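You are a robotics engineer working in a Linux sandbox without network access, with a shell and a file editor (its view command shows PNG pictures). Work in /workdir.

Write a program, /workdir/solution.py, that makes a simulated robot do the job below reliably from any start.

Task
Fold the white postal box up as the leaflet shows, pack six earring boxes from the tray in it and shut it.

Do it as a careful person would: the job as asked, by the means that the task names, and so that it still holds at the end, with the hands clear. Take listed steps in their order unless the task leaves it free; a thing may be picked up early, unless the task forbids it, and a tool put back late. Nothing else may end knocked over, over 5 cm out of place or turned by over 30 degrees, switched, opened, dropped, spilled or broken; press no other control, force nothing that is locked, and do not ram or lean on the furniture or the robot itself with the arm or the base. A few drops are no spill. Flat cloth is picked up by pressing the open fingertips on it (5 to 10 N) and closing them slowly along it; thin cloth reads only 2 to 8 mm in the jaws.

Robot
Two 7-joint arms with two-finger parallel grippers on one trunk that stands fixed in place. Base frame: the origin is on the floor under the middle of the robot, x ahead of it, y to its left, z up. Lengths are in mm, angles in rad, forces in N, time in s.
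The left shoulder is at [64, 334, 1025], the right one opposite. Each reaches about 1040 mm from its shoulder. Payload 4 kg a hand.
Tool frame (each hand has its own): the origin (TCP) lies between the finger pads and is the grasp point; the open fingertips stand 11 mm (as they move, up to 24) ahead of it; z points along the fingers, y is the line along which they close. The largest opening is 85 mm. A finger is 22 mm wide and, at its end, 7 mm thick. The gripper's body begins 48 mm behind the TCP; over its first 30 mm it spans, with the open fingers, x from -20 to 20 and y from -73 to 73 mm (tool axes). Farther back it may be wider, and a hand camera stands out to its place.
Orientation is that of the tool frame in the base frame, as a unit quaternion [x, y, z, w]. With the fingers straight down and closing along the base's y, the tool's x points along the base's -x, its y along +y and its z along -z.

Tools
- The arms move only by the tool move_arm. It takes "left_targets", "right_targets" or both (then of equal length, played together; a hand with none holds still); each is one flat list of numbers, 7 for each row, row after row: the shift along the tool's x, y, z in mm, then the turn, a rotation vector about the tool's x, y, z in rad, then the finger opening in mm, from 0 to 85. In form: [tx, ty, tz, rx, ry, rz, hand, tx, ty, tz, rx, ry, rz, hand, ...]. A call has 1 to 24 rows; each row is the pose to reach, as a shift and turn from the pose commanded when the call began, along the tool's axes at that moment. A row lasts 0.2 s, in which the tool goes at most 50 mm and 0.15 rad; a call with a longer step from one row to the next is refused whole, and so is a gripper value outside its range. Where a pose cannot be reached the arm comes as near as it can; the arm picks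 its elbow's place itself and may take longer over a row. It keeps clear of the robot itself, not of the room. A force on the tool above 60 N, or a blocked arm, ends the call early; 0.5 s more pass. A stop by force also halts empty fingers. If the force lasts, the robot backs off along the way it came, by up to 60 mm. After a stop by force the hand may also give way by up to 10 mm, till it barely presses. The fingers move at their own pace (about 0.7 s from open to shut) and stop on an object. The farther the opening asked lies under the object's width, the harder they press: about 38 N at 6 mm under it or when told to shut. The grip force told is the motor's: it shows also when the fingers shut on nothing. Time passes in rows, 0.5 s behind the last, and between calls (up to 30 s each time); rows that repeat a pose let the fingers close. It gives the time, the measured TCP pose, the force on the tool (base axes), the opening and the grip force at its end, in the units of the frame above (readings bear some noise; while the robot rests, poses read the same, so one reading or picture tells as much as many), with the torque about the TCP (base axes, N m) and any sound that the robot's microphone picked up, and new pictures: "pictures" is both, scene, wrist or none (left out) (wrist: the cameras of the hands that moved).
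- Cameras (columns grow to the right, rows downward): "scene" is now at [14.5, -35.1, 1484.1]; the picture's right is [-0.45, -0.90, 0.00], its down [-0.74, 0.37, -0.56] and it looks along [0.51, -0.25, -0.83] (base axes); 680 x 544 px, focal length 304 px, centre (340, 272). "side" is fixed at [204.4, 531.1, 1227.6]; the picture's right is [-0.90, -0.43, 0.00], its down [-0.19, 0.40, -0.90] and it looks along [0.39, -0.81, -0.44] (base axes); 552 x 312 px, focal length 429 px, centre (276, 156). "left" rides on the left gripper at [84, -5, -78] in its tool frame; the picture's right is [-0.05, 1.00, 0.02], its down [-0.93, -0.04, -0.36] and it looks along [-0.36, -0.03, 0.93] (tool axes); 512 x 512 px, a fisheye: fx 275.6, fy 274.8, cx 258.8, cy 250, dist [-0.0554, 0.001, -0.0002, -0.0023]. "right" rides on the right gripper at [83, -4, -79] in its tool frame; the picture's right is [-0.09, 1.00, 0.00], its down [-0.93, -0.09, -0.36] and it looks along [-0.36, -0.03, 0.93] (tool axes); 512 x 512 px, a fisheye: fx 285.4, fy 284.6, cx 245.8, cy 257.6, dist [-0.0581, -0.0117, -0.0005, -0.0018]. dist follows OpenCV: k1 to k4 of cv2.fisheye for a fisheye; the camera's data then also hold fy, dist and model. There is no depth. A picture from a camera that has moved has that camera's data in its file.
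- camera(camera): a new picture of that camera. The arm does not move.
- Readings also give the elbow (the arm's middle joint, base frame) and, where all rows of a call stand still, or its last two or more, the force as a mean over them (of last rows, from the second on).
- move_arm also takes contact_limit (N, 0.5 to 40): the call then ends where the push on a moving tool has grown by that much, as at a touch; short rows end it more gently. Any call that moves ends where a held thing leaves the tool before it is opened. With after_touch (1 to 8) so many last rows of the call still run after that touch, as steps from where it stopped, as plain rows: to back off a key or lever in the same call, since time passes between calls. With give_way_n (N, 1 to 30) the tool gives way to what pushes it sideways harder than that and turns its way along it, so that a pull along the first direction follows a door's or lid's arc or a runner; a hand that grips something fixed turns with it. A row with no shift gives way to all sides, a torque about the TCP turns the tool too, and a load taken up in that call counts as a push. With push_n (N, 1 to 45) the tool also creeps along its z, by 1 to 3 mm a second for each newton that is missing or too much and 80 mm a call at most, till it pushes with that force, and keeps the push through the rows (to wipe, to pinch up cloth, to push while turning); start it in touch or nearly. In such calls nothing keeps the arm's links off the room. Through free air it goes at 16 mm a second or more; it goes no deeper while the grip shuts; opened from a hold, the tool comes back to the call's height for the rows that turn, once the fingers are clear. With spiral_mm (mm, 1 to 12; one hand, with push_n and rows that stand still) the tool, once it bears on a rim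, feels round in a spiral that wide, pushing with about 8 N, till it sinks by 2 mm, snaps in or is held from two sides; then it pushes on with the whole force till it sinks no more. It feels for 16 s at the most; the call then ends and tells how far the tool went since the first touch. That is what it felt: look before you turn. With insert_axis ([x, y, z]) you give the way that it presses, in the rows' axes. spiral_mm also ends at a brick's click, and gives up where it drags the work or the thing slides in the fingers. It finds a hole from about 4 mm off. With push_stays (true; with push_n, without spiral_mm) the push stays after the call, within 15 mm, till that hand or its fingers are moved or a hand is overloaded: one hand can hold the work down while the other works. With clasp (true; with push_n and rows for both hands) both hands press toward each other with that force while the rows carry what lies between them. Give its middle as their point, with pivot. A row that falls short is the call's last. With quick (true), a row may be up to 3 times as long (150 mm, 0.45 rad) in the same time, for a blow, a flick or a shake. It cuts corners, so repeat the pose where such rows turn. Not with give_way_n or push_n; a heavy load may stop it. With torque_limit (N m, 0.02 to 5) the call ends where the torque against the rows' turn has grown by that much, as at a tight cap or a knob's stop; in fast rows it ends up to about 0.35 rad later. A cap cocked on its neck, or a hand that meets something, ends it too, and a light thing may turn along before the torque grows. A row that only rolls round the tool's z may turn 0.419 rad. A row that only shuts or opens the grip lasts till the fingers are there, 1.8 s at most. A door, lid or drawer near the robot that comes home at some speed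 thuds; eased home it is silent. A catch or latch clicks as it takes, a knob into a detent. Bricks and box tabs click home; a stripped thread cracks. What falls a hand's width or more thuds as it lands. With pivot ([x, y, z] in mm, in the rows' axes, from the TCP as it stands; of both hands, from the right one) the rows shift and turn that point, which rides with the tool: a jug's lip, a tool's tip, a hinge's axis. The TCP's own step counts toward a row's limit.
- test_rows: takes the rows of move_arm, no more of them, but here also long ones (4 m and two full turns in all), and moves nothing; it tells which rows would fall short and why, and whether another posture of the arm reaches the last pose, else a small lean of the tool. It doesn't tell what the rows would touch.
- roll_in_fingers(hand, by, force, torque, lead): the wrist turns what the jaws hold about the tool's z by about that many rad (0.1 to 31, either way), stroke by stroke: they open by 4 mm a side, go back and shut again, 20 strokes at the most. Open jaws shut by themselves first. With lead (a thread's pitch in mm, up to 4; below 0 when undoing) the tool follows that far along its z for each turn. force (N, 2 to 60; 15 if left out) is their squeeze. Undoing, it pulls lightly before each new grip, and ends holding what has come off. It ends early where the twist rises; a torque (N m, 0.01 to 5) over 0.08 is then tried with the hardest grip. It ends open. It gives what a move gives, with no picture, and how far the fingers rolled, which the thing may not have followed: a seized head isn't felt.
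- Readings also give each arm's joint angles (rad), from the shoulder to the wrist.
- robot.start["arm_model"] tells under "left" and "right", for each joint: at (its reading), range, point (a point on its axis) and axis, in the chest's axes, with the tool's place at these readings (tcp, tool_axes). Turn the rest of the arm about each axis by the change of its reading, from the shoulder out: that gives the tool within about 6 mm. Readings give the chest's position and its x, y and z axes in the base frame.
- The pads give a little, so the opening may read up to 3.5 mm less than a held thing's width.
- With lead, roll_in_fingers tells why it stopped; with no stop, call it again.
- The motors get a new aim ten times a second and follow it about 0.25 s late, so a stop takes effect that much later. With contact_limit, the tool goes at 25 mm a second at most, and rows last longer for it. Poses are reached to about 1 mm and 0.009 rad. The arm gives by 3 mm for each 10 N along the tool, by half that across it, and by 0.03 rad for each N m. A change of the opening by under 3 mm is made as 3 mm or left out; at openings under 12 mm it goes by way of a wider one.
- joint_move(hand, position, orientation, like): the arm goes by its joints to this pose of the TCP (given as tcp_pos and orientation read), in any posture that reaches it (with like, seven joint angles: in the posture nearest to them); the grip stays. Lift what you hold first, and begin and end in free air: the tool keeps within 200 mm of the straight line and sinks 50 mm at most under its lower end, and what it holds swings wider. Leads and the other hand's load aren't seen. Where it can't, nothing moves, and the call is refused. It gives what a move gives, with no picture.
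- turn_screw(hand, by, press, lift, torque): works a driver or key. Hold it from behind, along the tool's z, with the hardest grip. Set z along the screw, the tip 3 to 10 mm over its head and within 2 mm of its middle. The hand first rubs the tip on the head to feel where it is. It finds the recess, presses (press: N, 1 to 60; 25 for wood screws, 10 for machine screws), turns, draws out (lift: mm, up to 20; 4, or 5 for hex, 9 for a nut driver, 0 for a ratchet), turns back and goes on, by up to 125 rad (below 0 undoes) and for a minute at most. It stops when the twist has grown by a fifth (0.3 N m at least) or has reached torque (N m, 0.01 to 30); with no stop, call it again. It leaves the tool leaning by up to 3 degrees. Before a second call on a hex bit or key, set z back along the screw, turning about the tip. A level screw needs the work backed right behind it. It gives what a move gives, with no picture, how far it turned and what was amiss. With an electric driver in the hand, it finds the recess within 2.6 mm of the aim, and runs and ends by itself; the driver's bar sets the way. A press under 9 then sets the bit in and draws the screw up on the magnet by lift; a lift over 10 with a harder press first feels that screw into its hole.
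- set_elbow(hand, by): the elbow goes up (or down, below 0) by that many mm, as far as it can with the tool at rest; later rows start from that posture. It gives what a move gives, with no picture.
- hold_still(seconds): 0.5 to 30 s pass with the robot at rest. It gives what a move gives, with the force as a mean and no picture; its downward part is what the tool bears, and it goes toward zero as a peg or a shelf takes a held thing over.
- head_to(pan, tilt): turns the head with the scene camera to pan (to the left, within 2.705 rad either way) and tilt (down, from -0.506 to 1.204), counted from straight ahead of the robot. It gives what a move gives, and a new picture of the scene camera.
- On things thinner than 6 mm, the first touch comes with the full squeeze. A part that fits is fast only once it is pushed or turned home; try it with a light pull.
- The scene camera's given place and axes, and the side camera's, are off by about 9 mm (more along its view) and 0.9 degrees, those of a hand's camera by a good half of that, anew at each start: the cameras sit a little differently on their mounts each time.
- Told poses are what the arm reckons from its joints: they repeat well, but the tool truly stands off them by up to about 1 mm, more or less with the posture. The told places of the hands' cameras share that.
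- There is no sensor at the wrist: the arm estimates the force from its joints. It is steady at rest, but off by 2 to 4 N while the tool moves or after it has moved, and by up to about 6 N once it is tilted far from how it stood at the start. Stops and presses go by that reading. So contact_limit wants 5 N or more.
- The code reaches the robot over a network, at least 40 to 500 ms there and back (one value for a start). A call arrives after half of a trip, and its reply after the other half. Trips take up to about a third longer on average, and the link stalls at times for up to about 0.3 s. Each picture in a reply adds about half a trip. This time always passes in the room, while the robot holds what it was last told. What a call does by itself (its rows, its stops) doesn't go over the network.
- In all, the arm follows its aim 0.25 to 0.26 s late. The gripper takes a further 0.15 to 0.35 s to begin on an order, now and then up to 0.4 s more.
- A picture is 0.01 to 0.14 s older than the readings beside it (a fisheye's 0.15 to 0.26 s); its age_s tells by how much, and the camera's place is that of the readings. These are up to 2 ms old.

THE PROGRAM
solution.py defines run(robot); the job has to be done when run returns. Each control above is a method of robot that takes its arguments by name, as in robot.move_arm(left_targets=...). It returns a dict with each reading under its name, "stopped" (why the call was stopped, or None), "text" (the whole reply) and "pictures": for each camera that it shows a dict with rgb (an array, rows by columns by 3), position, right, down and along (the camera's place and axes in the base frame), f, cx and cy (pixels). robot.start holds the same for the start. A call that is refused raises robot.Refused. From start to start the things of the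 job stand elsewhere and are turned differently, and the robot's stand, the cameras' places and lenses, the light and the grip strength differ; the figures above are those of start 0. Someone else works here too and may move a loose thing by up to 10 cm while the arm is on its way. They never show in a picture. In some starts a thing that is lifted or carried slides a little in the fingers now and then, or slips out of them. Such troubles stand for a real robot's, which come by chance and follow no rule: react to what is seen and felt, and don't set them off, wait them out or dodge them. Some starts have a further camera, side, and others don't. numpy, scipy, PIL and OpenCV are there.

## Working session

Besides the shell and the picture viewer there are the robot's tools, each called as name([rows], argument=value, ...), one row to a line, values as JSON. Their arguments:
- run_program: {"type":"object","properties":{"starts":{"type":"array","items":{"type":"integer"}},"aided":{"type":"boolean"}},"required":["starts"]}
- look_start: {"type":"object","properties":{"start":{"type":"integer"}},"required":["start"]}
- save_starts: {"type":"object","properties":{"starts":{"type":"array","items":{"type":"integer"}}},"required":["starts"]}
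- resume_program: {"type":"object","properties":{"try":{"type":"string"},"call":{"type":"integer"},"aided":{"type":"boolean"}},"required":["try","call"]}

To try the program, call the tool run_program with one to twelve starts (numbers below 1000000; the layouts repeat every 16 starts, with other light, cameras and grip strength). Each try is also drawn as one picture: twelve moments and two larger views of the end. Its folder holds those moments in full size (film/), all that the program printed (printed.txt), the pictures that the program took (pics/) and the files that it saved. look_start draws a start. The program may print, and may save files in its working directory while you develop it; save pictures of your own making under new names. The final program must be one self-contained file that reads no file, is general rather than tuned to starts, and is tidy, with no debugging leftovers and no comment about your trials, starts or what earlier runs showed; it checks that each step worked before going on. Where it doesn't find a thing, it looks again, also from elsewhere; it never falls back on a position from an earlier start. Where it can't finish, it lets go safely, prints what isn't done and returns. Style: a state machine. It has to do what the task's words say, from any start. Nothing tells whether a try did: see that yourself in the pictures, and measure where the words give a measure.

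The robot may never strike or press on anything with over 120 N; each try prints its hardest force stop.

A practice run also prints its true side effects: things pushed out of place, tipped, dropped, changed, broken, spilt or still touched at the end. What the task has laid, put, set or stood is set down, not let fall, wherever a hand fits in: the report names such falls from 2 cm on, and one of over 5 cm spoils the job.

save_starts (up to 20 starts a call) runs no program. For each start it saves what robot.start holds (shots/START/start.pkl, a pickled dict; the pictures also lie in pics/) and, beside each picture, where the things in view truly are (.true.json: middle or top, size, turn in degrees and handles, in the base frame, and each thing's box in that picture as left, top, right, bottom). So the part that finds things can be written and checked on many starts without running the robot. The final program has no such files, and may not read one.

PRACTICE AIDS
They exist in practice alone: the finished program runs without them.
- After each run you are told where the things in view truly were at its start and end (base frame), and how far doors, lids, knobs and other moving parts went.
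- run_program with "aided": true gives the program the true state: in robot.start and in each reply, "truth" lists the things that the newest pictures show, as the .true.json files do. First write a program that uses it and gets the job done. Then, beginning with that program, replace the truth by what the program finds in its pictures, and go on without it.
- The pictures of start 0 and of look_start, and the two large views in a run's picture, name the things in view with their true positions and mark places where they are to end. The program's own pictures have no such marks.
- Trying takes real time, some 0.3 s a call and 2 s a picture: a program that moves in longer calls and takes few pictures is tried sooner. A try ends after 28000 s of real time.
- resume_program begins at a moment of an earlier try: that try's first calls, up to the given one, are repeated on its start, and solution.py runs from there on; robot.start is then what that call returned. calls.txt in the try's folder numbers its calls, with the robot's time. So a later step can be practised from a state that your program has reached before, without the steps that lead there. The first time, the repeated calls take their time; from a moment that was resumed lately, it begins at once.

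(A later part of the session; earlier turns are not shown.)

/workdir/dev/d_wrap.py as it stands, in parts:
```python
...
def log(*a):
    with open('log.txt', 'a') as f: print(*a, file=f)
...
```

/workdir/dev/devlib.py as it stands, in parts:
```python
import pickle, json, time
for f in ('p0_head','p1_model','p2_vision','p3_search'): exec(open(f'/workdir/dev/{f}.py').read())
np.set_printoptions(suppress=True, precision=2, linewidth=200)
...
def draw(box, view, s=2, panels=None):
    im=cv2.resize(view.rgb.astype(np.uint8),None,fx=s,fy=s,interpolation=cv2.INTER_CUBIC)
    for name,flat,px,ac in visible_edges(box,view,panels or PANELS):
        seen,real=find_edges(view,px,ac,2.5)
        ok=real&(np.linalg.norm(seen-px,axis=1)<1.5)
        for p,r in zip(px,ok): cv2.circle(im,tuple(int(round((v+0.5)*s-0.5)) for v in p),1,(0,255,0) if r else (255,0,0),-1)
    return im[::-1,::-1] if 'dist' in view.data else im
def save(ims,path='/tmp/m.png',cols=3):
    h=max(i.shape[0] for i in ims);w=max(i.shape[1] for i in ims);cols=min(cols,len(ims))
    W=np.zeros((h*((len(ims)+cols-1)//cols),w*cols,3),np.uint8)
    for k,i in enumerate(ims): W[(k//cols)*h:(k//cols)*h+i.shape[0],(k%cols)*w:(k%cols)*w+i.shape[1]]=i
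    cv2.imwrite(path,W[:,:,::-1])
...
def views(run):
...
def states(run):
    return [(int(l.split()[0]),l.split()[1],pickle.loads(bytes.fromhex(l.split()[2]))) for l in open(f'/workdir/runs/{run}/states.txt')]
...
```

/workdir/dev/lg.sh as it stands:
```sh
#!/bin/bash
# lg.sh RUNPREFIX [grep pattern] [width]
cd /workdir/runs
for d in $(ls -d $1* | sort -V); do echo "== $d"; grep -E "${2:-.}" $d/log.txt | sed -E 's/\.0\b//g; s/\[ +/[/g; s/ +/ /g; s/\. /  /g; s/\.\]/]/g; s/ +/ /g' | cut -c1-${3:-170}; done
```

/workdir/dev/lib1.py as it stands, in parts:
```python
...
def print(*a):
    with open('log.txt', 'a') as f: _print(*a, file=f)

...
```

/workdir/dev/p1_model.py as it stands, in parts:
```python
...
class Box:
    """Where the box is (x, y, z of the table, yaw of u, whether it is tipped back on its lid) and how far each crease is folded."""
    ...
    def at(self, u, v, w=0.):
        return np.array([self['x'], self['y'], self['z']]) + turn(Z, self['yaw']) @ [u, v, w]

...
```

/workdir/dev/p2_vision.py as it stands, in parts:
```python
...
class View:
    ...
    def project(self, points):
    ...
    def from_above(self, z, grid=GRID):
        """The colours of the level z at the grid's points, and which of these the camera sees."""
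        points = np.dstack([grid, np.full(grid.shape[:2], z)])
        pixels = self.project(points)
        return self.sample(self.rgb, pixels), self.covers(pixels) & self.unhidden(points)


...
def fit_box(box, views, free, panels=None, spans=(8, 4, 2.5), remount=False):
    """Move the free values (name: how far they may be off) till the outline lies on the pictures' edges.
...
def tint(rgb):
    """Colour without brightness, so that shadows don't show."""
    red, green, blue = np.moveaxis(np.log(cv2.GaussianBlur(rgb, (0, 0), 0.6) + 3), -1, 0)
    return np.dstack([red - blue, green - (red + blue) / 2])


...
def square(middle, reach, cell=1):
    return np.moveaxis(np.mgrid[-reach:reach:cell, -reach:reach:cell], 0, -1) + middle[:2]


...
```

run_program(starts=[1,7,14], aided=true)

```text
start 1: the program ran to its end; ended at 838 s after 371 calls; force stops 0; side effects: post box lid is still touched; picture: runs/046_start1/film.png
truly, at the start (base frame, mm): white postal box middle [412.0, -138.0, 739.0], turned -90.0 degrees; earring box middle [409.0, -324.0, 749.0], turned -1.0 degrees; white postal box inside top [414.0, -138.0, 740.0], turned -90.0 degrees; earring box middle [477.0, -338.0, 749.0], turned 33.0 degrees; earring box middle [410.0, -404.0, 749.0], turned 84.0 degrees; earring box middle [473.0, -401.0, 749.0], turned -71.0 degrees; earring box middle [570.0, -402.0, 749.0], turned -66.0 degrees; earring box middle [556.0, -318.0, 749.0], turned 87.0 degrees; white postal box left side middle [412.0, -28.0, 739.0], turned to 0.0 degrees (shut 90.0, open 0.0); white postal box left front ear middle [323.0, -29.0, 739.0], turned to 0.0 degrees (shut 90.0, open 0.0); white postal box left back ear middle [499.0, -28.0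, 739.0], turned to 0.0 degrees (shut 90.0, open 0.0); white postal box front wall middle [325.0, -139.0, 739.0], turned to -0.0 degrees (shut 90.0, open 0.0); white postal box wall top middle [303.0, -139.0, 739.0], turned to -0.0 degrees (shut 90.0, open 0.0); white postal box inner wall middle [281.0, -139.0, 739.0], turned to 0.0 degrees (shut 90.0, open 0.0); white postal box back wall middle [500.0, -138.0, 739.0], turned to -0.0 degrees (shut 90.0, open 0.0); white postal box left lid wing middle [585.0, -37.0, 739.0], turned to 0.0 degrees (shut 90.0, open 0.0)
truly, at the end (base frame, mm): white postal box middle [451.0, -80.0, 788.0], turned 0.0 degrees; earring box middle [409.0, -324.0, 749.0], turned -1.0 degrees; white postal box inside top [451.0, -78.0, 788.0], turned 0.0 degrees; earring box middle [477.0, -338.0, 749.0], turned 33.0 degrees; earring box middle [410.0, -404.0, 749.0], turned 84.0 degrees; earring box middle [473.0, -401.0, 749.0], turned -71.0 degrees; earring box middle [570.0, -402.0, 749.0], turned -66.0 degrees; earring box middle [556.0, -318.0, 749.0], turned 87.0 degrees; white postal box lid middle [451.0, 71.0, 739.0], turned to 3.2 degrees (shut 90.0, open 0.0); white postal box right lid wing middle [536.0, 73.0, 752.0], turned to 97.1 degrees (shut 90.0, open 0.0); white postal box back wall middle [451.0, -12.0, 740.0], turned to 40.5 degrees (shut 90.0, open 0.0); white postal box right back ear middle [521.0, -23.0, 758.0], turned to 98.5 degrees (shut 90.0, open 0.0); white postal box lid flap middle [451.0, 149.0, 739.0], turned to 1.4 degrees (shut 90.0, open 0.0); white postal box left lid wing middle [351.0, 74.0, 739.0], turned to 0.0 degrees (shut 90.0, open 0.0); white postal box left back ear middle [381.0,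 -24.0, 759.0], turned to 102.4 degrees (shut 90.0, open 0.0); white postal box right side middle [542.0, -67.0, 802.0], turned to 92.0 degrees (shut 90.0, open 0.0)
truly, parts that move: white postal box left side turns from 90 (shut) to 0 (open) degrees: 0 at the start, 0 to 157.8 on the way, 92 at the end; white postal box left front ear turns from 90 (shut) to 0 (open) degrees: 0 at the start, -70.4 to 163.9 on the way, 89.5 at the end; white postal box left back ear turns from 90 (shut) to 0 (open) degrees: 0 at the start, -70.4 to 172 on the way, 102.4 at the end; white postal box front wall turns from 90 (shut) to 0 (open) degrees: -0 at the start, -0 to 91.4 on the way, 89.2 at the end; white postal box wall top turns from 90 (shut) to 0 (open) degrees: -0 at the start, -0 to 98.1 on the way, 87.7 at the end; white postal box inner wall turns from 90 (shut) to 0 (open) degrees: 0 at the start, 0 to 108.8 on the way, 91.2 at the end; white postal box back wall turns from 90 (shut) to 0 (open) degrees: -0 at the start, -0.4 to 45.9 on the way, 40.5 at the end; white postal box left lid wing turns from 90 (shut) to 0 (open) degrees: 0 at the start, 0 to 1.3 on the way, 0 at the end
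fold_near_wing: the left wing stands at 2 degrees
fold_near_wing: the box has moved

start 7: the program ran to its end; ended at 673 s after 326 calls; force stops 1, the hardest at 84 N; side effects: post box lid is still touched; picture: runs/046_start7/film.png
truly, at the start (base frame, mm): white postal box middle [608.0, -100.0, 734.0], turned 5.0 degrees; earring box middle [533.0, -395.0, 744.0], turned 91.0 degrees; white postal box inside top [607.0, -99.0, 735.0], turned 5.0 degrees; earring box middle [530.0, -317.0, 744.0], turned -156.0 degrees; earring box middle [598.0, -316.0, 744.0], turned -173.0 degrees; earring box middle [590.0, -392.0, 744.0], turned 79.0 degrees; earring box middle [684.0, -392.0, 744.0], turned 172.0 degrees; earring box middle [656.0, -300.0, 744.0], turned 166.0 degrees; white postal box left back ear middle [491.0, -23.0, 734.0], turned to 0.0 degrees (shut 90.0, open 0.0); white postal box left side middle [498.0, -110.0, 734.0], turned to 0.0 degrees (shut 90.0, open 0.0); white postal box left lid wing middle [492.0, 63.0, 734.0], turned to 0.0 degrees (shut 90.0, open 0.0); white postal box left front ear middle [506.0, -198.0, 734.0], turned to 0.0 degrees (shut 90.0, open 0.0); white postal box back wall middle [600.0, -13.0, 734.0], turned to -0.0 degrees (shut 90.0, open 0.0); white postal box lid middle [593.0, 69.0, 734.0], turned to -0.0 degrees (shut 90.0, open 0.0); tray middle [604.0, -344.0, 738.0], turned 90.0 degrees; spray bottle trigger middle [210.0, -706.0, 978.0], turned to -0.0 degrees (shut 0.0, open 20.0)
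truly, at the end (base frame, mm): white postal box middle [551.0, -39.0, 782.0], turned -11.0 degrees; earring box middle [533.0, -395.0, 744.0], turned 91.0 degrees; white postal box inside top [551.0, -37.0, 782.0], turned -11.0 degrees; earring box middle [530.0, -317.0, 744.0], turned -156.0 degrees; earring box middle [598.0, -316.0, 744.0], turned -173.0 degrees; earring box middle [590.0, -392.0, 744.0], turned 79.0 degrees; earring box middle [684.0, -392.0, 744.0], turned 172.0 degrees; earring box middle [656.0, -300.0, 744.0], turned 166.0 degrees; white postal box lid middle [580.0, 111.0, 734.0], turned to 2.5 degrees (shut 90.0, open 0.0); white postal box right lid wing middle [679.0, 94.0, 734.0], turned to 0.1 degrees (shut 90.0, open 0.0); white postal box back wall middle [564.0, 30.0, 735.0], turned to 39.7 degrees (shut 90.0, open 0.0); white postal box left lid wing middle [481.0, 132.0, 734.0], turned to 0.4 degrees (shut 90.0, open 0.0); white postal box left back ear middle [493.0, 30.0, 754.0], turned to 102.5 degrees (shut 90.0, open 0.0); white postal box lid flap middle [595.0, 187.0, 734.0], turned to 1.4 degrees (shut 90.0, open 0.0); white postal box right back ear middle [630.0, 6.0, 752.0], turned to 94.0 degrees (shut 90.0, open 0.0); white postal box left side middle [464.0, -9.0, 796.0], turned to 92.1 degrees (shut 90.0, open 0.0)
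truly, parts that move: white postal box left back ear turns from 90 (shut) to 0 (open) degrees: 0 at the start, -68.4 to 172 on the way, 102.5 at the end; white postal box left side turns from 90 (shut) to 0 (open) degrees: 0 at the start, 0 to 157.2 on the way, 92.1 at the end; white postal box left lid wing turns from 90 (shut) to 0 (open) degrees: 0 at the start, 0 to 0.4 on the way, 0.4 at the end; white postal box left front ear turns from 90 (shut) to 0 (open) degrees: 0 at the start, -68.4 to 168.3 on the way, 89.5 at the end; white postal box back wall turns from 90 (shut) to 0 (open) degrees: -0 at the start, -0.1 to 45.4 on the way, 39.7 at the end; white postal box lid turns from 90 (shut) to 0 (open) degrees: -0 at the start, -0.1 to 17.3 on the way, 2.5 at the end; spray bottle trigger turns from 0 (shut) to 20 (open) degrees: -0 at the start, -0 to -0 on the way, -0 at the end; white postal box lid flap turns from 90 (shut) to 0 (open) degrees: 0 at the start, 0 to 1.6 on the way, 1.4 at the end
fold_back_ears: something is in the way of the left hand
fold_far_wing: stopped in row 2 (right hand): the force on the tool passed its limit at 84 N (the readings are from after the stop) (hand on the other arm); the commanded pose is now the measured one

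start 14: the program ran to its end; ended at 986 s after 530 calls; force stops 0; side effects: earring box is still touched; picture: runs/046_start14/film.png
truly, at the start (base frame, mm): white postal box middle [431.0, 70.0, 749.0], turned -57.0 degrees; earring box middle [553.0, -133.0, 759.0], turned -147.0 degrees; white postal box inside top [432.0, 71.0, 750.0], turned -57.0 degrees; earring box middle [458.0, -270.0, 759.0], turned 30.0 degrees; earring box middle [585.0, -209.0, 759.0], turned 160.0 degrees; earring box middle [518.0, -235.0, 759.0], turned -124.0 degrees; earring box middle [494.0, -180.0, 759.0], turned -149.0 degrees; earring box middle [435.0, -201.0, 759.0], turned 177.0 degrees; white postal box back wall middle [505.0, 117.0, 749.0], turned to -0.0 degrees (shut 90.0, open 0.0); white postal box left side middle [371.0, 162.0, 749.0], turned to 0.0 degrees (shut 90.0, open 0.0); white postal box left back ear middle [445.0, 209.0, 749.0], turned to 0.0 degrees (shut 90.0, open 0.0); white postal box front wall middle [357.0, 22.0, 749.0], turned to -0.0 degrees (shut 90.0, open 0.0); white postal box right side middle [490.0, -23.0, 749.0], turned to 0.0 degrees (shut 90.0, open 0.0); white postal box right back ear middle [563.0, 24.0, 749.0], turned to 0.0 degrees (shut 90.0, open 0.0); white postal box lid middle [574.0, 162.0, 749.0], turned to -0.0 degrees (shut 90.0, open 0.0); white postal box wall top middle [339.0, 11.0, 749.0], turned to -0.0 degrees (shut 90.0, open 0.0)
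truly, at the end (base frame, mm): white postal box middle [426.0, -5.0, 749.0], turned -7.0 degrees; earring box middle [437.0, 21.0, 758.0], turned 172.0 degrees; white postal box inside top [426.0, -4.0, 750.0], turned -7.0 degrees; earring box middle [378.0, 27.0, 758.0], turned 173.0 degrees; earring box middle [376.0, 32.0, 774.0], turned -3.0 degrees; earring box middle [364.0, 48.0, 790.0], turned 176.0 degrees; earring box middle [386.0, 7.0, 800.0], turned 180.0 degrees; earring box middle [553.0, -133.0, 759.0], turned -147.0 degrees; white postal box left side middle [336.0, 5.0, 767.0], turned to 91.8 degrees (shut 90.0, open 0.0); white postal box left back ear middle [364.0, 69.0, 766.0], turned to 87.3 degrees (shut 90.0, open 0.0); white postal box wall top middle [418.0, -71.0, 786.0], turned to 85.9 degrees (shut 90.0, open 0.0); white postal box left front ear middle [350.0, -63.0, 766.0], turned to 89.5 degrees (shut 90.0, open 0.0); white postal box inner wall middle [419.0, -67.0, 768.0], turned to 93.0 degrees (shut 90.0, open 0.0); white postal box front wall middle [418.0, -74.0, 767.0], turned to 89.2 degrees (shut 90.0, open 0.0); white postal box back wall middle [436.0, 77.0, 761.0], turned to 40.4 degrees (shut 90.0, open 0.0); white postal box right back ear middle [503.0, 49.0, 767.0], turned to 97.6 degrees (shut 90.0, open 0.0)
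truly, parts that move: white postal box back wall turns from 90 (shut) to 0 (open) degrees: -0 at the start, -0.2 to 45.2 on the way, 40.4 at the end; white postal box left side turns from 90 (shut) to 0 (open) degrees: 0 at the start, 0 to 157.6 on the way, 91.8 at the end; white postal box left back ear turns from 90 (shut) to 0 (open) degrees: 0 at the start, -69.6 to 172 on the way, 87.3 at the end; white postal box front wall turns from 90 (shut) to 0 (open) degrees: -0 at the start, -0 to 91.4 on the way, 89.2 at the end; white postal box right side turns from 90 (shut) to 0 (open) degrees: 0 at the start, 0 to 148 on the way, 91.2 at the end; white postal box right back ear turns from 90 (shut) to 0 (open) degrees: 0 at the start, -35.3 to 164.5 on the way, 97.6 at the end; white postal box lid turns from 90 (shut) to 0 (open) degrees: -0 at the start, -0 to 16.9 on the way, 4.3 at the end; white postal box wall top turns from 90 (shut) to 0 (open) degrees: -0 at the start, -0 to 98 on the way, 85.9 at the end
pick_case: the earring box has moved
place_case: the box has moved
```

```bash
cd /workdir/dev && ./lg.sh 046 'FAIL|TROUB|   at|room|STATE' 150
```

```text
== 046_start1
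#0 t=0 STATE name=find_blank || {x=412 y=-138 z=737}
#5 t=11 STATE name=calibrate ERR 6.8,-3.3,0.6
#35 t=77 STATE name=fold_first_side ERR 0.2,-1.1,0.1
#63 t=139 STATE name=fold_second_side ERR 0.6,-1.5,-0.1
#67 t=148 room now=24462.4 best=0.56 goal=[450 -65 90] ERR 0.6,-1.5,-0.1
#108 t=236 STATE name=fold_front_ears ERR 0.2,-1.1,-0.1
#112 t=244 room now=1.63 best=0.25 goal=[450 -60 90] ERR 0.2,-1.1,-0.1
#145 t=330 STATE name=raise_front ERR -0.4,-1.3,-0.2
#149 t=338 room now=1.98 best=0.25 goal=[450 -60 90] ERR -0.4,-1.3,-0.2
#174 t=388 STATE name=roll_front ERR 0.4,-0.5,-0.8
#193 t=441 STATE name=lock_front ERR 0.2,0.6,0.3 || {inner=102 top=76.6}
#203 t=457 STATE name=fold_back_ears ERR -0.6,-2.7,0.2
#207 t=464 room now=38.5 best=4 goal=[450 -90 90] ERR -0.6,-2.7,0.2
#238 t=545 STATE name=raise_back ERR -0.9,-1.9,-0.3
#242 t=554 room now=24.1 best=4 goal=[450 -90 90] ERR -0.9,-1.9,-0.3
#267 t=604 STATE name=fold_far_wing ERR -0.6,-2.6,0.1
#271 t=613 room now=106.2 best=6.2 goal=[450 -100 90] ERR -0.6,-2.6,0.1
#312 t=708 STATE name=fold_near_wing ERR -0.5,-1.9,-0.3
#316 t=717 room now=7.1 best=5 goal=[450 -90 90] ERR -0.5,-1.9,-0.3
#347 t=792 TROUBLE text=the left wing stands at 2 degrees ERR -0.4,-2.7,-0.6
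 at [('fold_near_wing', 1309), ('fold_wing', 1114), ('require', 896)]
#347 t=792 STATE name=recover ERR -0.4,-2.7,-0.6
#351 t=801 STATE name=fold_near_wing ERR 0.5,-4,-0.7
#354 t=806 room now=7.5 best=5 goal=[450 -90 90] ERR 0.5,-4,-0.7
#371 t=838 TROUBLE text=the box has moved ERR -1.6,-8.4,-0.6
 at [('fold_near_wing', 1309), ('fold_wing', 1111), ('lift', 986), ('reach', 926), ('confirm', 865)]
== 046_start7
#0 t=0 STATE name=find_blank || {x=608 y=-100 z=732 yaw=95}
#5 t=10 STATE name=calibrate ERR 1.7,3.1,0.6
#35 t=73 STATE name=fold_first_side ERR -0.1,0.4,-0.3
#66 t=141 STATE name=fold_second_side ERR 1,-0.6,-0.5
#70 t=150 room now=2751.3 best=126.6 goal=[540 -50 90] ERR 1,-0.6,-0.5
#108 t=231 STATE name=fold_front_ears ERR -0.4,1,-0.5
#112 t=239 room now=129.4 best=127.4 goal=[540 -45 90] ERR -0.4,1,-0.5
#147 t=318 STATE name=raise_front ERR 0.4,1.1,0.2
#151 t=325 room now=129.1 best=126.6 goal=[540 -50 90] ERR 0.4,1.1,0.2
#175 t=371 STATE name=roll_front ERR 0.4,1,-0
#194 t=421 STATE name=lock_front ERR -2.1,3,-0.4 || {inner=100.7}
#205 t=438 STATE name=fold_back_ears ERR -0.6,2.1,-0.5
#209 t=444 room now=1757.4 best=185.5 goal=[545 -50 80] ERR -0.6,2.1,-0.5
#245 t=529 TROUBLE text=something is in the way of the left hand ERR -2.6,0.2,0.6
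 at [('fold_back_ears', 1262), ('fold_ears', 1069), ('right_side', 1061), ('reach', 928), ('settle', 740)]
#245 t=529 STATE name=recover ERR -2.6,0.2,0.6
#252 t=541 STATE name=fold_back_ears ERR -0.4,0.1,0.2
#255 t=544 room now=200.5 best=185.5 goal=[545 -50 80] ERR -0.4,0.1,0.2
#275 t=580 STATE name=raise_back ERR -0.6,-1.1,-0.8
#279 t=588 room now=197.3 best=185.5 goal=[545 -50 80] ERR -0.6,-1.1,-0.8
#305 t=636 STATE name=fold_far_wing ERR -0.8,-0.5,-0.5
#309 t=645 room now=203.8 best=185.5 goal=[545 -50 80] ERR -0.8,-0.5,-0.5
#326 t=673 TROUBLE text=stopped in row 2 (right hand): the force on the tool passed its limit at 84 N (the readings are from after the stop) (hand on 
 at [('fold_far_wing', 1305), ('fold_wing', 1111), ('lift', 986), ('reach', 928), ('settle', 737), ('move', 694), ('together', 690)]
== 046_start14
#0 t=0 STATE name=find_blank || {x=431 y=70 z=747 yaw=33}
#5 t=10 STATE name=calibrate ERR 4.5,-1.4,-0.7
#35 t=72 STATE name=fold_first_side ERR -0.7,0.1,-0.4
#64 t=133 STATE name=fold_second_side ERR -0.8,0.4,-0.5
#68 t=140 room now=11479.5 best=36.5 goal=[430 60 90] ERR -0.8,0.4,-0.5
#106 t=218 STATE name=fold_front_ears ERR -1.2,1.3,-0.5
#110 t=224 room now=38.1 best=34.2 goal=[445 65 90] ERR -1.2,1.3,-0.5
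#143 t=300 STATE name=raise_front ERR -0.2,0.3,0.3
#147 t=308 room now=37.4 best=34.2 goal=[445 65 90] ERR -0.2,0.3,0.3
#172 t=350 STATE name=roll_front ERR -0,0.9,0.1
#193 t=405 STATE name=lock_front ERR 0,1.5,0.2 || {inner=103.2 top=75.3}
#204 t=420 STATE name=fold_back_ears ERR -0.1,0.7,-0
#208 t=427 room now=978.7 best=3.8 goal=[440 -20 90] ERR -0.1,0.7,-0
#253 t=526 STATE name=raise_back ERR -1.6,0.5,-0.1
#257 t=533 room now=5.3 best=3.8 goal=[440 -20 90] ERR -1.6,0.5,-0.1
#283 t=577 STATE name=fold_far_wing ERR -2,-0.8,-0.4
#287 t=585 room now=6.1 best=3.8 goal=[440 -20 90] ERR -2,-0.8,-0.4
#318 t=655 STATE name=fold_near_wing ERR -1.1,-0.9,-0.5
#322 t=663 room now=20.2 best=3.8 goal=[440 -20 90] ERR -1.1,-0.9,-0.5
#351 t=732 STATE name=fold_tuck ERR -1.2,-0.8,-0.7
#355 t=740 room now=20.4 best=3.8 goal=[440 -20 90] ERR -1.2,-0.8,-0.7
#372 t=774 STATE name=pick_case ERR -1.4,0.3,-0.6
#393 t=810 STATE name=place_case ERR -1,-0.7,-0.6
#404 t=824 STATE name=pick_case ERR -1.4,-1.1,-0.4
#421 t=848 STATE name=place_case ERR -0.7,-1,-0.6
#433 t=862 STATE name=pick_case ERR 0.5,-1.2,-0.4 || {x=439}
#450 t=885 STATE name=place_case ERR -0.9,-0.9,-0.5
#462 t=899 STATE name=pick_case ERR -1.4,-1,-0.3
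#474 t=914 TROUBLE text=the earring box has moved ERR -0.6,-1,-0.5
 at [('pick_case', 1366)]
#474 t=914 STATE name=recover ERR -0.6,-1,-0.5
#479 t=921 STATE name=pick_case ERR -1,-1.3,-0.3
#496 t=943 STATE name=place_case ERR -0.7,-0.8,-0.5
#508 t=956 STATE name=pick_case ERR -1.8,-1,-0.4
#526 t=981 STATE name=place_case ERR -0.8,-0.9,-0.5
#530 t=986 TROUBLE text=the box has moved ERR 12.2,-17.9,6.5
 at [('place_case', 1408), ('confirm', 865)]
```

```bash
cd /workdir/dev && cat > lg.sh <<'EOF'
#!/bin/bash
# lg.sh RUNPREFIX [grep pattern] [width] [from call] [to call]
cd /workdir/runs
for d in $(ls -d $1 $1_* 2>/dev/null | sort -V); do echo "== $d"; awk -v a=${4:-0} -v b=${5:-99999} '{if (match($0,/#[0-9]+/)) n=substr($0,RSTART+1,RLENGTH-1)+0; if (n>=a && n<=b) print}' $d/log.txt | grep -E "${2:-.}" | sed -E 's/ t=[0-9]+//; s/\.0\b//g; s/\[ +/[/g; s/ +/ /g; s/\. /  /g; s/\.\]/]/g; s/ +/ /g' | cut -c1-${3:-170}; done
EOF
./lg.sh 046_start14 . 200 215 440 | grep -vE 'STATE|room|peek ERR [^|]*$'; ./lg.sh 046_start1 . 200 316 371 | grep -vE 'STATE|room'
```

```text
== 046_start14
#215 slid | r [-65.8 0.2 12.3] e=[-0.2 0.2 -0.2] f=[1 0.4 0.6] g=9.1 || {x=440 y=-20}
#220 inspect shares=[0.77] angles={} ERR 0,0,0 || {top=86.5 inner=92.3}
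#224 confirm share=0.91 moved=0.58 ERR -0.2,-1,-0.1
#227 pinch | r [-66.1 -0.3 11.4] e=[0.3 -0.1 -0.6] f=[0.7 0.2 0.2] g=9.1 || {y=-22 inner=94}
#231 ear top | l [51.7 73.8 13.4] e=[0.4 -0 -0.6] f=[1.2 0.7 -1.7] g=0 || {lbe=172}
#233 ear rest | l [95.7 74.2 13.7] e=[0.3 -0.2 -0.3] f=[-0.5 -0.7 -1 ] g=0 || {lbe=103}
#237 nudged | l [40.7 117.3 27.7] e=[-0.3 0.7 -0.3] f=[0 -1.2 0.4] g=0 || {x=441}
#241 ear top | l [51.3 -73.3 13.6] e=[-0.9 -0.4 -0.4] f=[0 -0.3 -0.8] g=0 || {rbe=164.5}
#243 ear rest | l [95.4 -73.7 13.3] e=[-0.8 -0.4 -0.7] f=[1.3 -0.9 0.2] g=0 || {x=440 y=-21 rbe=98.2}
#247 nudged | l [39.9 -116.8 28.1] e=[-0.2 -0.1 0.1] f=[-1.4 -0.7 -0.2] g=0 || {rs=91.3}
#253 inspect shares=[0.66] angles={ls=94.9 rs=89.9 lbe=102 rbe=97} ERR -0.5,0.4,-0.1 || {y=-22 inner=92.7}
#261 confirm share=0.93 moved=1.67 ERR -1.6,0.5,-0.1
#264 pinch | r [-65.1 -0.6 11.6] e=[0.6 0.9 -0.4] f=[1.4 1.5 0.8] g=9.6 || {x=441 inner=94.3}
#269 tilted | r [-72.2 -0.9 16.2] e=[0.9 0.4 -0.2] f=[2.1 1.8 0.2] g=9.1 | l [223.7 -0.3 150.3] e=[0.3 -0.5 0.7] f=[-1.6 -1.9 0.2] g=40.1 || {y=-33 z=751 tip=30}
#272 level | r [-65.7 -0.6 12.5] e=[0.6 0.3 0.5] f=[0.1 -2.1 -0.1] g=9.1 | l [209.5 -0.5 122.2] e=[0.5 -0.2 0.4] f=[-1.2 -0.8 -0.5] g=40.1 || {y=-22 z=748 tip=1 tuck=1.70 lid=14.2}
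#273 back top | r [-65.8 -0.5 12.5] e=[0.5 0.2 0.5] f=[0 -1.6 -0.5] g=9.1 | l [31 -0.3 174.7] e=[0.3 -0.4 1.6] f=[-0.6 -0.2 0.8] g=40.1 || {x=440 y=-23 lid=16.9}
#283 inspect shares=[0.77, 0.19] angles={back=43.1 lid=7.4} ERR -1.6,0.1,0 || {x=441 z=747 tip=0 lid=4.8 back=45.2}
#292 confirm share=0.88 moved=1.99 ERR -2,-0.8,-0.4
#298 tipped | r [156.5 30.5 4.6] e=[0 0 0] f=[-4.8 -8.2 39.8] g=0 || {y=-3 z=750 tip=43 lid=2.9 back=40}
#304 confirm share=0.45 moved=2.7 ERR 0.1,-2.4,-0.3
#307 edge off=-1.98 | l [180.2 -126 -0.1] e=[3 0.2 1.9] f=[1.4 -1.2 2.7] g=40.1
#308 first | l [180.8 -132.5 4.7] e=[0.5 0.8 -0.3] f=[-1 -0.6 -0.1] g=40.1 || {rw=6.2}
#309 lift | l [180.1 -114.3 22.3] e=[3.3 0.1 -0.1] f=[6 -1.5 -0.9] g=40.1 || {rw=58.6}
#310 top | l [180.3 -76.2 11.3] e=[3 0.3 2 ] f=[3.1 -0.5 1.8] g=40.1 || {rw=159}
#312 rest | l [180 -122.9 23 ] e=[0.4 0 -0.5] f=[-1.4 -2.3 -0.5] g=40.1 || {rw=95.9}
#318 inspect shares=[0.52, 0.75] angles={back=35.5 rw=96.9} ERR -0,19.2,-0.3 || {x=440 y=-22 z=747 tip=0}
#326 confirm share=0.80 moved=0.58 ERR -1.1,-0.9,-0.5
#331 tipped | r [154.2 -31.3 3.9] e=[0 0 0] f=[-0.1 -4.1 41 ] g=0 || {y=-3 z=749 tip=42}
#338 confirm share=0.47 moved=1.36 ERR -1.4,-6.7,-0.5
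#341 edge off=-2 | l [179.4 124.8 0.3] e=[-1.8 -0.6 2.3] f=[-2.8 -3.1 0.6] g=38.4
#342 first | l [180.4 131.7 5.3] e=[0.3 0.4 0.3] f=[0.1 -2.5 -1 ] g=40.8 || {lw=1.20}
#343 lift | l [179.7 116.2 21.9] e=[-5.3 -0.3 -0.5] f=[-9.7 -3.3 1.3] g=40.8 || {lw=49.4}
#344 top | l [179.9 73.8 9.9] e=[-0.6 -0.1 0.6] f=[-1.9 -1.1 4.2] g=40.8 || {lw=162.3}
#346 rest | l [180.3 122.3 24.1] e=[0.2 0.3 0.6] f=[0.9 -0.7 -0.1] g=40.8 || {lw=97.2}
#351 inspect shares=[0.33, 0.72] angles={back=37.3 lw=100} ERR -0.4,13.2,-0.2 || {y=-22 z=747 tip=0}
#359 confirm share=0.71 moved=0.58 ERR -1.2,-0.8,-0.7
#362 tuck held | l [193.9 -0.3 118.9] e=[0.3 -0.4 -0.1] f=[-1.9 -2 2.6] g=2.9 || {y=-21 tip=1 tuck=14.8 lid=4.9}
#363 tuck top | l [216 -0.9 77 ] e=[0.9 -0.3 -0 ] f=[0.1 -0.1 0.2] g=2.9 || {x=442 y=-19 tip=18 tuck=91.7 lid=6.1 back=38.8}
#372 inspect shares=[0.64, 0.36] angles={back=37.7 tuck=52.8} ERR -1.6,-0.9,-0.6 || {x=441 y=-22 tip=0 tuck=53.5 lid=4.3 back=40.1}
#376 inspect shares=[0.69, 0.09] angles={} ERR -1.4,0.3,-0.6 || {inner=93}
#376 count inside=[] ERR -1,-0.7,-0.6
#387 case grip=[494.2 -180.4 -57.9] case=[494.4 -180 32.1] misfit=0.09 ERR -1,-0.7,-0.6
#391 ground | r [-157.3 -56.1 3.9] e=[0.1 0.2 2.9] f=[-1 -1 6.2] g=50.4
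#393 gripped force=19.4 | r [-157 -56.3 5.8] e=[0.3 0.5 0.3] f=[0.7 0.6 -0.3] g=39.1
#395 carried force=19 | r [29 0.4 46.4] e=[-0.4 0.1 -0.1] f=[0.9 0.9 0.8] g=39.1
#397 confirm share=0.93 moved=0.55 ERR -1,-0.7,-0.6
#401 down | r [28.7 -0.1 3.3] e=[0.2 -0 3 ] f=[0.3 -1.6 4.9] g=39.1
#408 inspect shares=[0.69, 0.07] angles={} ERR -1.4,-1.1,-0.4
#408 count inside=[[29, 0, 0]] ERR -0.7,-1,-0.6
#416 case grip=[436.6 -201 -93.5] case=[435.6 -201.7 -3.3] misfit=0.08 ERR -0.7,-1,-0.6
#419 ground | r [-177.8 2.3 4.2] e=[0.2 -0.1 2.8] f=[-0.6 -0.1 6.6] g=50.4
#421 gripped force=18 | r [-177.8 1.3 5.6] e=[1.2 -0.1 -0.2] f=[1.3 0.6 -2.3] g=38.9
#423 carried force=18.3 | r [28.9 49.8 47 ] e=[1.2 -0.1 0.2] f=[1.1 0.2 -1.1] g=38.9
#425 confirm share=0.85 moved=0.81 ERR -0.7,-1,-0.6
#430 down | r [28.7 50.6 4 ] e=[0.1 -0 3 ] f=[1.5 -0.7 5 ] g=38.9
#437 inspect shares=[0.67, 0.07] angles={} ERR 0.5,-1.2,-0.4
#437 count inside=[[29, -8, -1]] ERR -0.9,-0.9,-0.5
== 046_start1
#320 confirm share=0.78 moved=1.94 ERR -0.5,-1.9,-0.3
#326 tipped | r [152.7 -32.5 4.1] e=[0 0 0] f=[1.8 -4.6 39.8] g=0 || {y=-81 z=740 tip=43}
#328 peek ERR -1.8,-20.5,-0.1
#333 confirm share=0.44 moved=1.22 ERR -1.7,-6.8,-0.1
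#336 edge off=-2 | l [179.9 124.4 0.7] e=[-1.4 -0.1 2.7] f=[-3.7 -1.8 7.3] g=40.3
#337 first | l [180.4 131.5 5.2] e=[0.5 0.4 0.2] f=[0.6 -2 -0.7] g=40 || {lw=1.30}
#338 lift | l [180.1 110.4 22.7] e=[0.5 0.1 0.3] f=[0.1 -0.7 -0.8] g=40 || {lw=0.00}
#339 top | l [180.2 73.5 9.6] e=[-0.3 0.2 0.3] f=[-0.1 0 -1.2] g=40 || {y=-80}
#341 rest | l [180.4 122 23.9] e=[0.5 0.4 0.4] f=[0.8 -0.8 0 ] g=40
#347 inspect shares=[0.3, 0.69] angles={back=38.4 lw=1.94} ERR -0.6,13.1,0.1 || {y=-100 z=737 tip=0}
#347 TROUBLE text=the left wing stands at 2 degrees ERR -0.4,-2.7,-0.6
 at [('fold_near_wing', 1309), ('fold_wing', 1114), ('require', 896)]
#351 found score=0.75 share=0.81 ERR -0.4,-2.7,-0.6
#358 confirm share=0.68 moved=2.3 ERR 0.5,-4,-0.7
#364 tipped | r [153.7 -32.9 3.9] e=[0 0 0] f=[0.1 -3.7 39.8] g=0 || {y=-80 z=740 tip=44}
#366 peek ERR -1.7,-23.3,-0.6
#371 confirm share=0.38 moved=2.6 ERR -1.6,-8.4,-0.6
#371 TROUBLE text=the box has moved ERR -1.6,-8.4,-0.6
 at [('fold_near_wing', 1309), ('fold_wing', 1111), ('lift', 986), ('reach', 926), ('confirm', 865)]
```

```bash
cd /workdir/dev && cat > sv.py <<'EOF'
"""sv.py RUN n n n ... [RUN n ...] : draw the views at these call numbers (believed angles, pose fitted); -r raw; -s small"""
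import sys
exec(open('/workdir/dev/devlib.py').read())
a=[x for x in sys.argv[1:] if not x.startswith('-')]
ims=[]; count=sum(x.isdigit() for x in a)
for x in a:
    if not x.isdigit():
        V=views(x)
        if not count: print(' '.join(f"{d['n']}{d['name'][0]}" for d in V))
        continue
    d=min(V,key=lambda d:abs(d['n']-int(x)))
    s=1.5 if count<3 and '-s' not in sys.argv else 1
    if '-r' in sys.argv:
        im=cv2.resize(d['view'].rgb.astype(np.uint8),None,fx=s,fy=s); im=im[::-1,::-1] if 'dist' in d['pic'] else im
    else:
        box=Box(**d['box'])
        b,sh=fit_box(box,[d['view']],dict(x=20,y=20,yaw=5))
        print(d['n'],round(sh,2),[float(round(b[k]-box[k],1)) for k in('x','y','yaw')])
        im=draw(b,d['view'],s)
    if d['name']=='scene' and '-f' not in sys.argv:
        c=(d['view'].project(Box(**d['box']).at(70,0,60))*s).astype(int); r=int(110*s)
        im=cv2.resize(im[max(0,c[1]-r):c[1]+r,max(0,c[0]-r):c[0]+r],(int(512*s),)*2,interpolation=cv2.INTER_CUBIC)
    ims.append(im)
if ims: save(ims)
EOF
sed -i "s/for f in ('p0_head','p1_model','p2_vision','p3_search')/for f in ('p0_head','p1_model','p2_vision','p3_search','p3_t_cases')/" devlib.py
python sv.py 046_start1 333 046_start14 304 437 474 046_start7 322 324; ./lg.sh 046_start7 . 200 228 245;  ./lg.sh 046_start7 . 260 309 330; ./lg.sh 046_start14 case 200 470 475
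```

```text
333 0.54 [9.2, 6.6, 3.9]
304 0.39 [-5.2, 6.2, -2.4]
437 0.66 [-1.3, 0.4, -0.2]
474 0.0 [0.0, 0.0, 0.0]
321 0.07 [8.3, 9.1, -0.2]
325 0.46 [-4.2, 9.7, -3.1]
== 046_start7
#228 pinch | r [-66 0.5 12.4] e=[-0.5 0.1 0.4] f=[-0.7 0.5 -0.1] g=9.6 || {y=-53}
#232 ear top | l [52.2 72.9 14 ] e=[1.4 0.2 -0 ] f=[2 2 -0.1] g=0 || {x=546 lbe=172}
#234 ear rest | l [96.2 74.2 14.3] e=[0.4 0.3 0.3] f=[-0.4 0.1 1.1] g=0 || {x=547 lbe=103.1}
#237 nudged | l [38.3 116.7 28 ] e=[0 -1.7 0 ] f=[-0.2 0.1 0.5] g=0 || {x=548}
#241 ear top | l [52 -73.9 14 ] e=[-0.2 0.3 -0 ] f=[-2.8 0.2 1 ] g=0 || {yaw=79 rbe=159.3}
#243 ear rest | l [96.2 -74.1 13.5] e=[-0.4 0.4 -0.5] f=[0 -0.4 0.7] g=0 || {rbe=94.5}
#245 TROUBLE text=something is in the way of the left hand ERR -2.6,0.2,0.6
 at [('fold_back_ears', 1262), ('fold_ears', 1069), ('right_side', 1061), ('reach', 928), ('settle', 740)]
#245 STATE name=recover ERR -2.6,0.2,0.6
== 046_start7
#309 room now=203.8 best=185.5 goal=[545 -50 80] ERR -0.8,-0.5,-0.5
#314 confirm share=0.83 moved=1.47 ERR -0.8,-0.5,-0.5
#319 tipped | r [157.4 29.1 4.6] e=[0 0 0] f=[-9.7 -8.6 39.5] g=0 || {x=551 y=-38 z=735 tip=44 lid=3.4 back=40.2}
#321 peek ERR -3.5,-21.1,-0.8
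#325 confirm share=0.56 moved=4.2 ERR 0.2,-3.2,-0.8
 #326 note: ['the left forearm leant on something, up to 46 N', 'hardest press of base, trunk or arm so far: 44 N', 'stopped in row 2 (right hand): the force on the tool passed its limit at 84 N (the readings are from after the stop) (hand on the other arm); t
#326 TROUBLE text=stopped in row 2 (right hand): the force on the tool passed its limit at 84 N (the readings are from after the stop) (hand on the other arm); the commanded pose is now the measured one ERR 2.5,1.3,-0.7 || {y=-39 tip=42}
 at [('fold_far_wing', 1305), ('fold_wing', 1111), ('lift', 986), ('reach', 928), ('settle', 737), ('move', 694), ('together', 690)]
== 046_start14
#474 case grip=[518.5 -236.1 -33.7] case=[510.1 -224.3 13.4] misfit=1.94 ERR -0.6,-1,-0.5
 at [('pick_case', 1366)]
```

View /tmp/m.png

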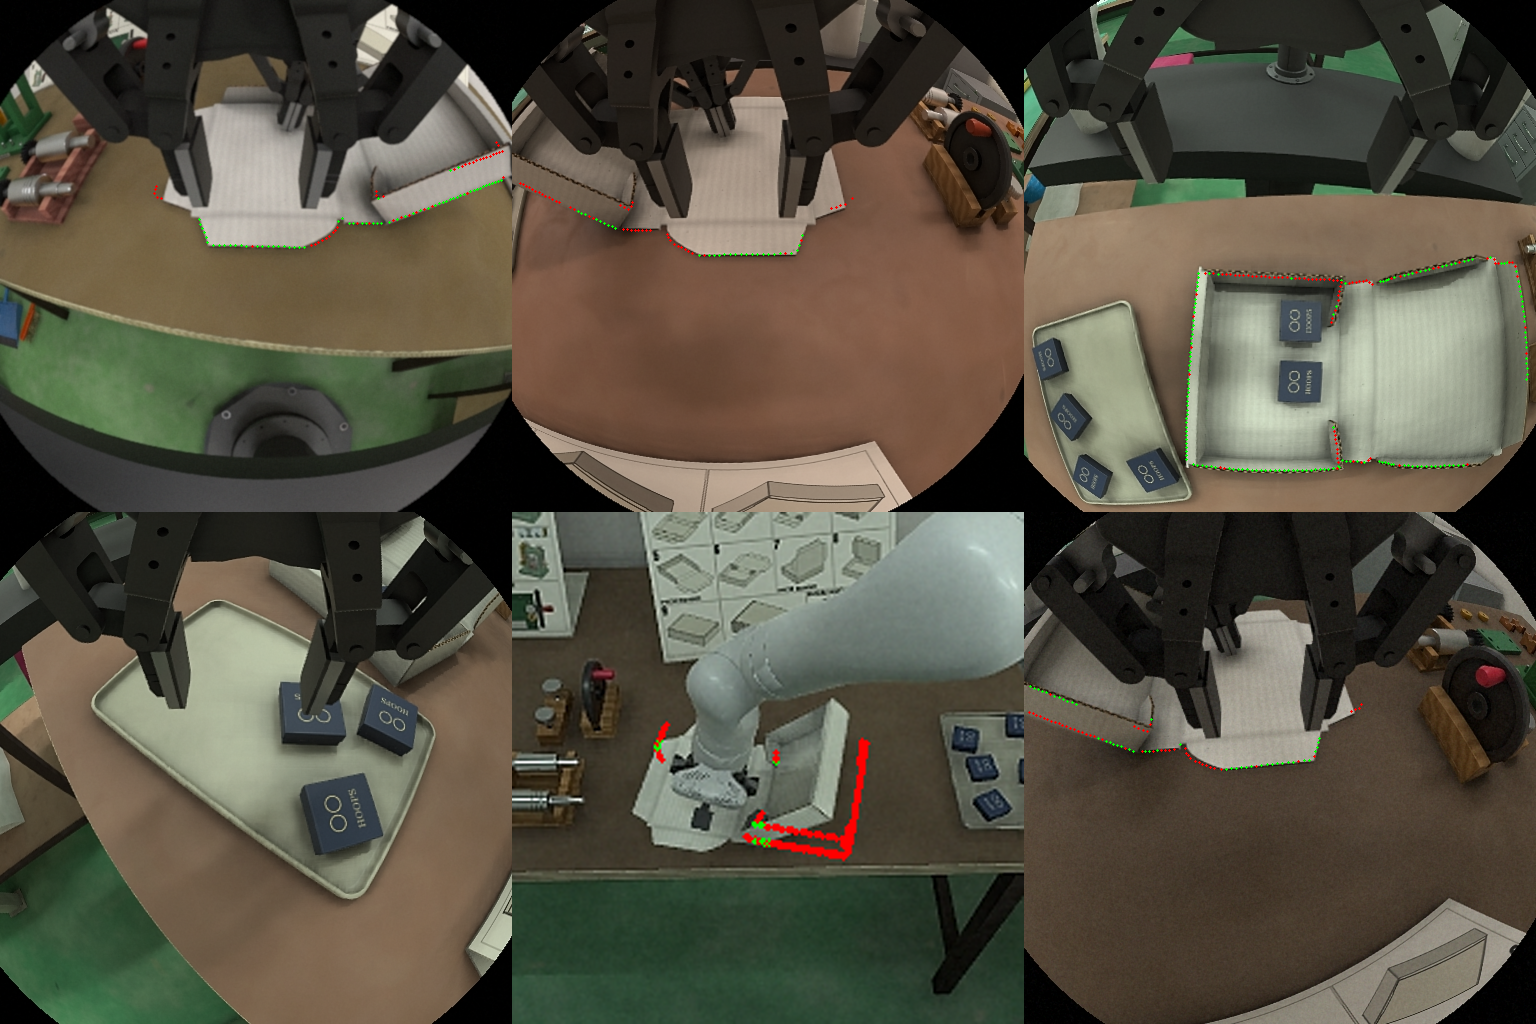

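```bash
cd /workdir/dev && cat > t4.py <<'EOF'
exec(open('/workdir/dev/devlib.py').read())
V=views('046_start14'); S=states('046_start14')[-1][2]; print(S['whites'])
ims=[]
for d in V:
    if d['name']=='right' and d['box']:
        box=Box(**d['box']); v=d['view']
        rgb,seen=v.from_above(box['z'],square(box.at(-20,0),30,2))
        if seen.any(): print(d['n'],np.median(tint(rgb)[seen],0),end=' ')
        if d['n'] in (437,466):
            g=square(box.at(-90,0),190); rgb,_=v.from_above(box['z']+20,g); w=tint(rgb)-S['whites']['right']
            grey=lambda a: np.dstack([np.clip(a,0,1)*255]*3).astype(np.uint8)
            ims+=[rgb.astype(np.uint8),grey(0.5+w[...,0])]
save(ims,cols=4)
EOF
python t4.py
```

```text
{'left': array([ 0.2, -0. ], dtype=float32), 'right': array([0.07, 0.08], dtype=float32), 'scene': array([0.02, 0.02], dtype=float32)}
23 [0.06 0.08] 26 [0.06 0.08] 29 [0.06 0.08] 42 [0.06 0.08] 72 [0.08 0.08] 80 [0.08 0.08] 84 [0.06 0.08] 143 [0.07 0.08] 160 [0.06 0.08] 172 [0.06 0.08] 204 [0.07 0.08] 212 [0.05 0.08] 220 [0.08 0.09] 224 [0.05 0.08] 261 [0.05 0.08] 292 [0.08 0.09] 326 [0.06 0.08] 376 [0.07 0.08] 383 [0.06 0.08] 397 [0.08 0.08] 408 [0.07 0.08] 411 [0.06 0.08] 425 [0.08 0.09] 437 [0.07 0.08] 440 [0.06 0.08] 454 [0.08 0.09] 466 [0.07 0.08] 469 [0.06 0.08] 482 [0.07 0.08] 485 [0.06 0.08] 500 [0.08 0.09] 512 [0.07 0.08] 515 [0.06 0.08] 520 [0.13 0.08] 530 [0.09 0.09] 
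```

View /tmp/m.png

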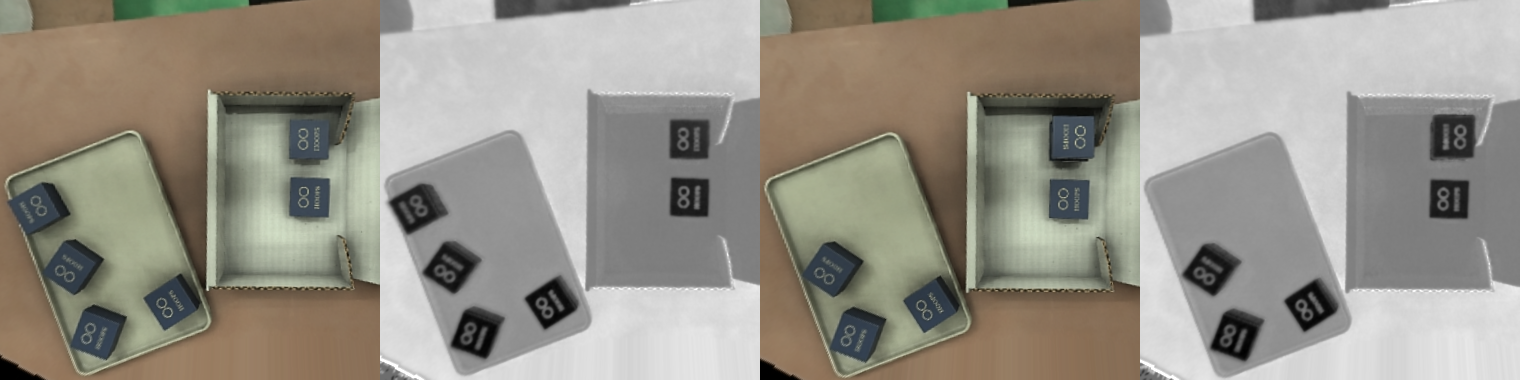

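```bash
cd /workdir/dev && for r in 045 046; do ./lg.sh $r 'edge off|first|lift' 200 | grep -v STATE | sed -E 's/ g=[0-9.]+//; s/ \| ([lr]) \[[^]]*\]/ \1/; s/f=\[[^]]*\]//' | awk '/==/{print;next} /edge/{printf "%s",$0;next} /first/{sub(/.*\]/,""); printf " ->%s",$0;next} {sub(/#[0-9]+ /,""); print " " $0}'; done
```

```text
== 045_start2
#52 edge off=-0.17 l e=[0.3 4.9 2 ]  ->  || {ls=1.20} lift l e=[-0.3 5.4 0.9]  || {ls=55.3}
#95 edge off=0.30 r e=[5.3 -0.5 2.5]  ->  || {x=449 yaw=89 rs=2.3} lift r e=[4.3 -0.9 0.8]  || {y=-28 rs=56.2}
#156 edge off=0.17 r e=[1.1 -5.2 2.2]  ->  || {inner=1.30 top=1.30 front=1.10} lift r e=[0.5 -1.2 -0.1]  || {inner=8 top=9.4 front=52.1 rs=87.9}
== 045_start4
#52 edge off=0.06 l e=[-3.4 3.7 2 ]  ->  || {rs=1.10} lift l e=[-3 3.7 0.6]  || {rs=57.2}
#97 edge off=-0.33 l e=[-4.7 -0.3 2 ]  || {y=-96} ->  || {x=445 ls=1.30} lift l e=[-7 0.7 -0.5]  || {ls=51.3}
#156 edge off=-0.33 r e=[1.4 -4.7 2.4]  ->  || {inner=1.30 top=1.30 front=1.00} lift r e=[1.1 -1.5 -0.3]  || {inner=9.3 top=10.6 front=50.4}
== 045_start7
#54 edge off=-0.60 l e=[-4.3 -1 3.5]  ->  || {ls=1.40} lift l e=[-7.4 -0.4 0.4]  || {y=-99 ls=50.4}
#96 edge off=0.26 r e=[5.3 -0.6 2.5]  || {y=-41} ->  || {rs=5.1} lift r e=[2.3 -1.2 0.5]  || {x=533 rs=60.1}
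#157 edge off=1.43 r e=[0.9 -6.4 2.3]  ->  || {inner=1.30 top=1.30 front=1.20} lift r e=[-0.4 -1.3 -0.2]  || {inner=8.6 top=10.2 front=51.5}
== 045_start14
#52 edge off=-0.05 l e=[-1.9 4.7 1.9]  ->  || {ls=1.20} lift l e=[-2.2 4.9 0.7]  || {ls=55.3}
#96 edge off=0.88 l e=[5.9 0.7 2.2]  ->  || {x=435 y=60 rs=4.1} lift l e=[3.6 0.9 0.2]  || {yaw=91 rs=58.2}
#157 edge off=0.29 r e=[0.6 -5.3 2.2]  || {x=437} ->  || {inner=1.40 top=1.40 front=1.20} lift r e=[0.5 -0.6 0 ]  || {inner=8.7 top=10 front=52}
== 046_start1
#52 edge off=0.34 l e=[1.7 5.3 2.9]  ->  || {ls=1.30} lift l e=[0.9 6.5 0.9]  || {ls=53.3}
#97 edge off=0.20 r e=[5.2 0 2.1]  || {y=-68} ->  || {x=450 yaw=89 rs=3.1} lift r e=[3.9 -1.2 0.6]  || {y=-69 rs=56.4}
#165 edge off=0.61 r e=[0.2 -5.6 2.3]  ->  || {inner=1.30 top=1.30 front=1.20} lift r e=[-0.1 -0.4 0.3]  || {inner=8.4 top=9.7 front=52.4}
#301 edge off=-2 l e=[2.6 -0 2.9]  ->  || {rw=5.7} lift l e=[3.8 0.5 0.8]  || {rw=58.5}
#336 edge off=-2 l e=[-1.4 -0.1 2.7]  ->  || {lw=1.30} lift l e=[0.5 0.1 0.3]  || {lw=0.00}
  at [('fold_near_wing', 1309), ('fold_wing', 1111), ('lift', 986), ('reach', 926), ('confirm', 865)]
== 046_start7
#55 edge off=0.25 l e=[-5 -2.8 3.4]  ->  || {ls=1.40} lift l e=[-6.2 -0.5 1.1]  || {y=-99 ls=52.5}
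#97 edge off=0.62 r e=[5.6 -0.6 2.6]  ->  || {x=539 y=-52 yaw=89 rs=3.3} lift r e=[3.4 -1 0.7]  || {y=-53 rs=57.3}
#166 edge off=1.58 r e=[0.9 -6.6 2.6]  || {x=541} ->  || {inner=1.40 top=1.40 front=1.20} lift r e=[0.3 -1.7 -0.3]  || {inner=8 top=9.5 front=51.6}
  at [('fold_far_wing', 1305), ('fold_wing', 1111), ('lift', 986), ('reach', 928), ('settle', 737), ('move', 694), ('together', 690)]
== 046_start14
#53 edge off=0.25 l e=[-2.7 4.5 2.1]  ->  || {ls=1.10} lift l e=[-2.6 4.2 1.5]  || {ls=56.6}
#96 edge off=0.90 l e=[5.9 -0.5 2.1]  || {y=60} ->  || {rs=2.9} lift l e=[3.2 0.5 1 ]  || {yaw=91 rs=58.4}
#163 edge off=-0.05 r e=[1.4 -4.9 2.4]  || {y=58} ->  || {y=59 inner=1.40 top=1.30 front=1.20} lift r e=[0.4 -0.5 0.6]  || {x=431 inner=8.1 top=9.4 front=52.6}
#307 edge off=-1.98 l e=[3 0.2 1.9]  ->  || {rw=6.2} lift l e=[3.3 0.1 -0.1]  || {rw=58.6}
#341 edge off=-2 l e=[-1.8 -0.6 2.3]  ->  || {lw=1.20} lift l e=[-5.3 -0.3 -0.5]  || {lw=49.4}
```

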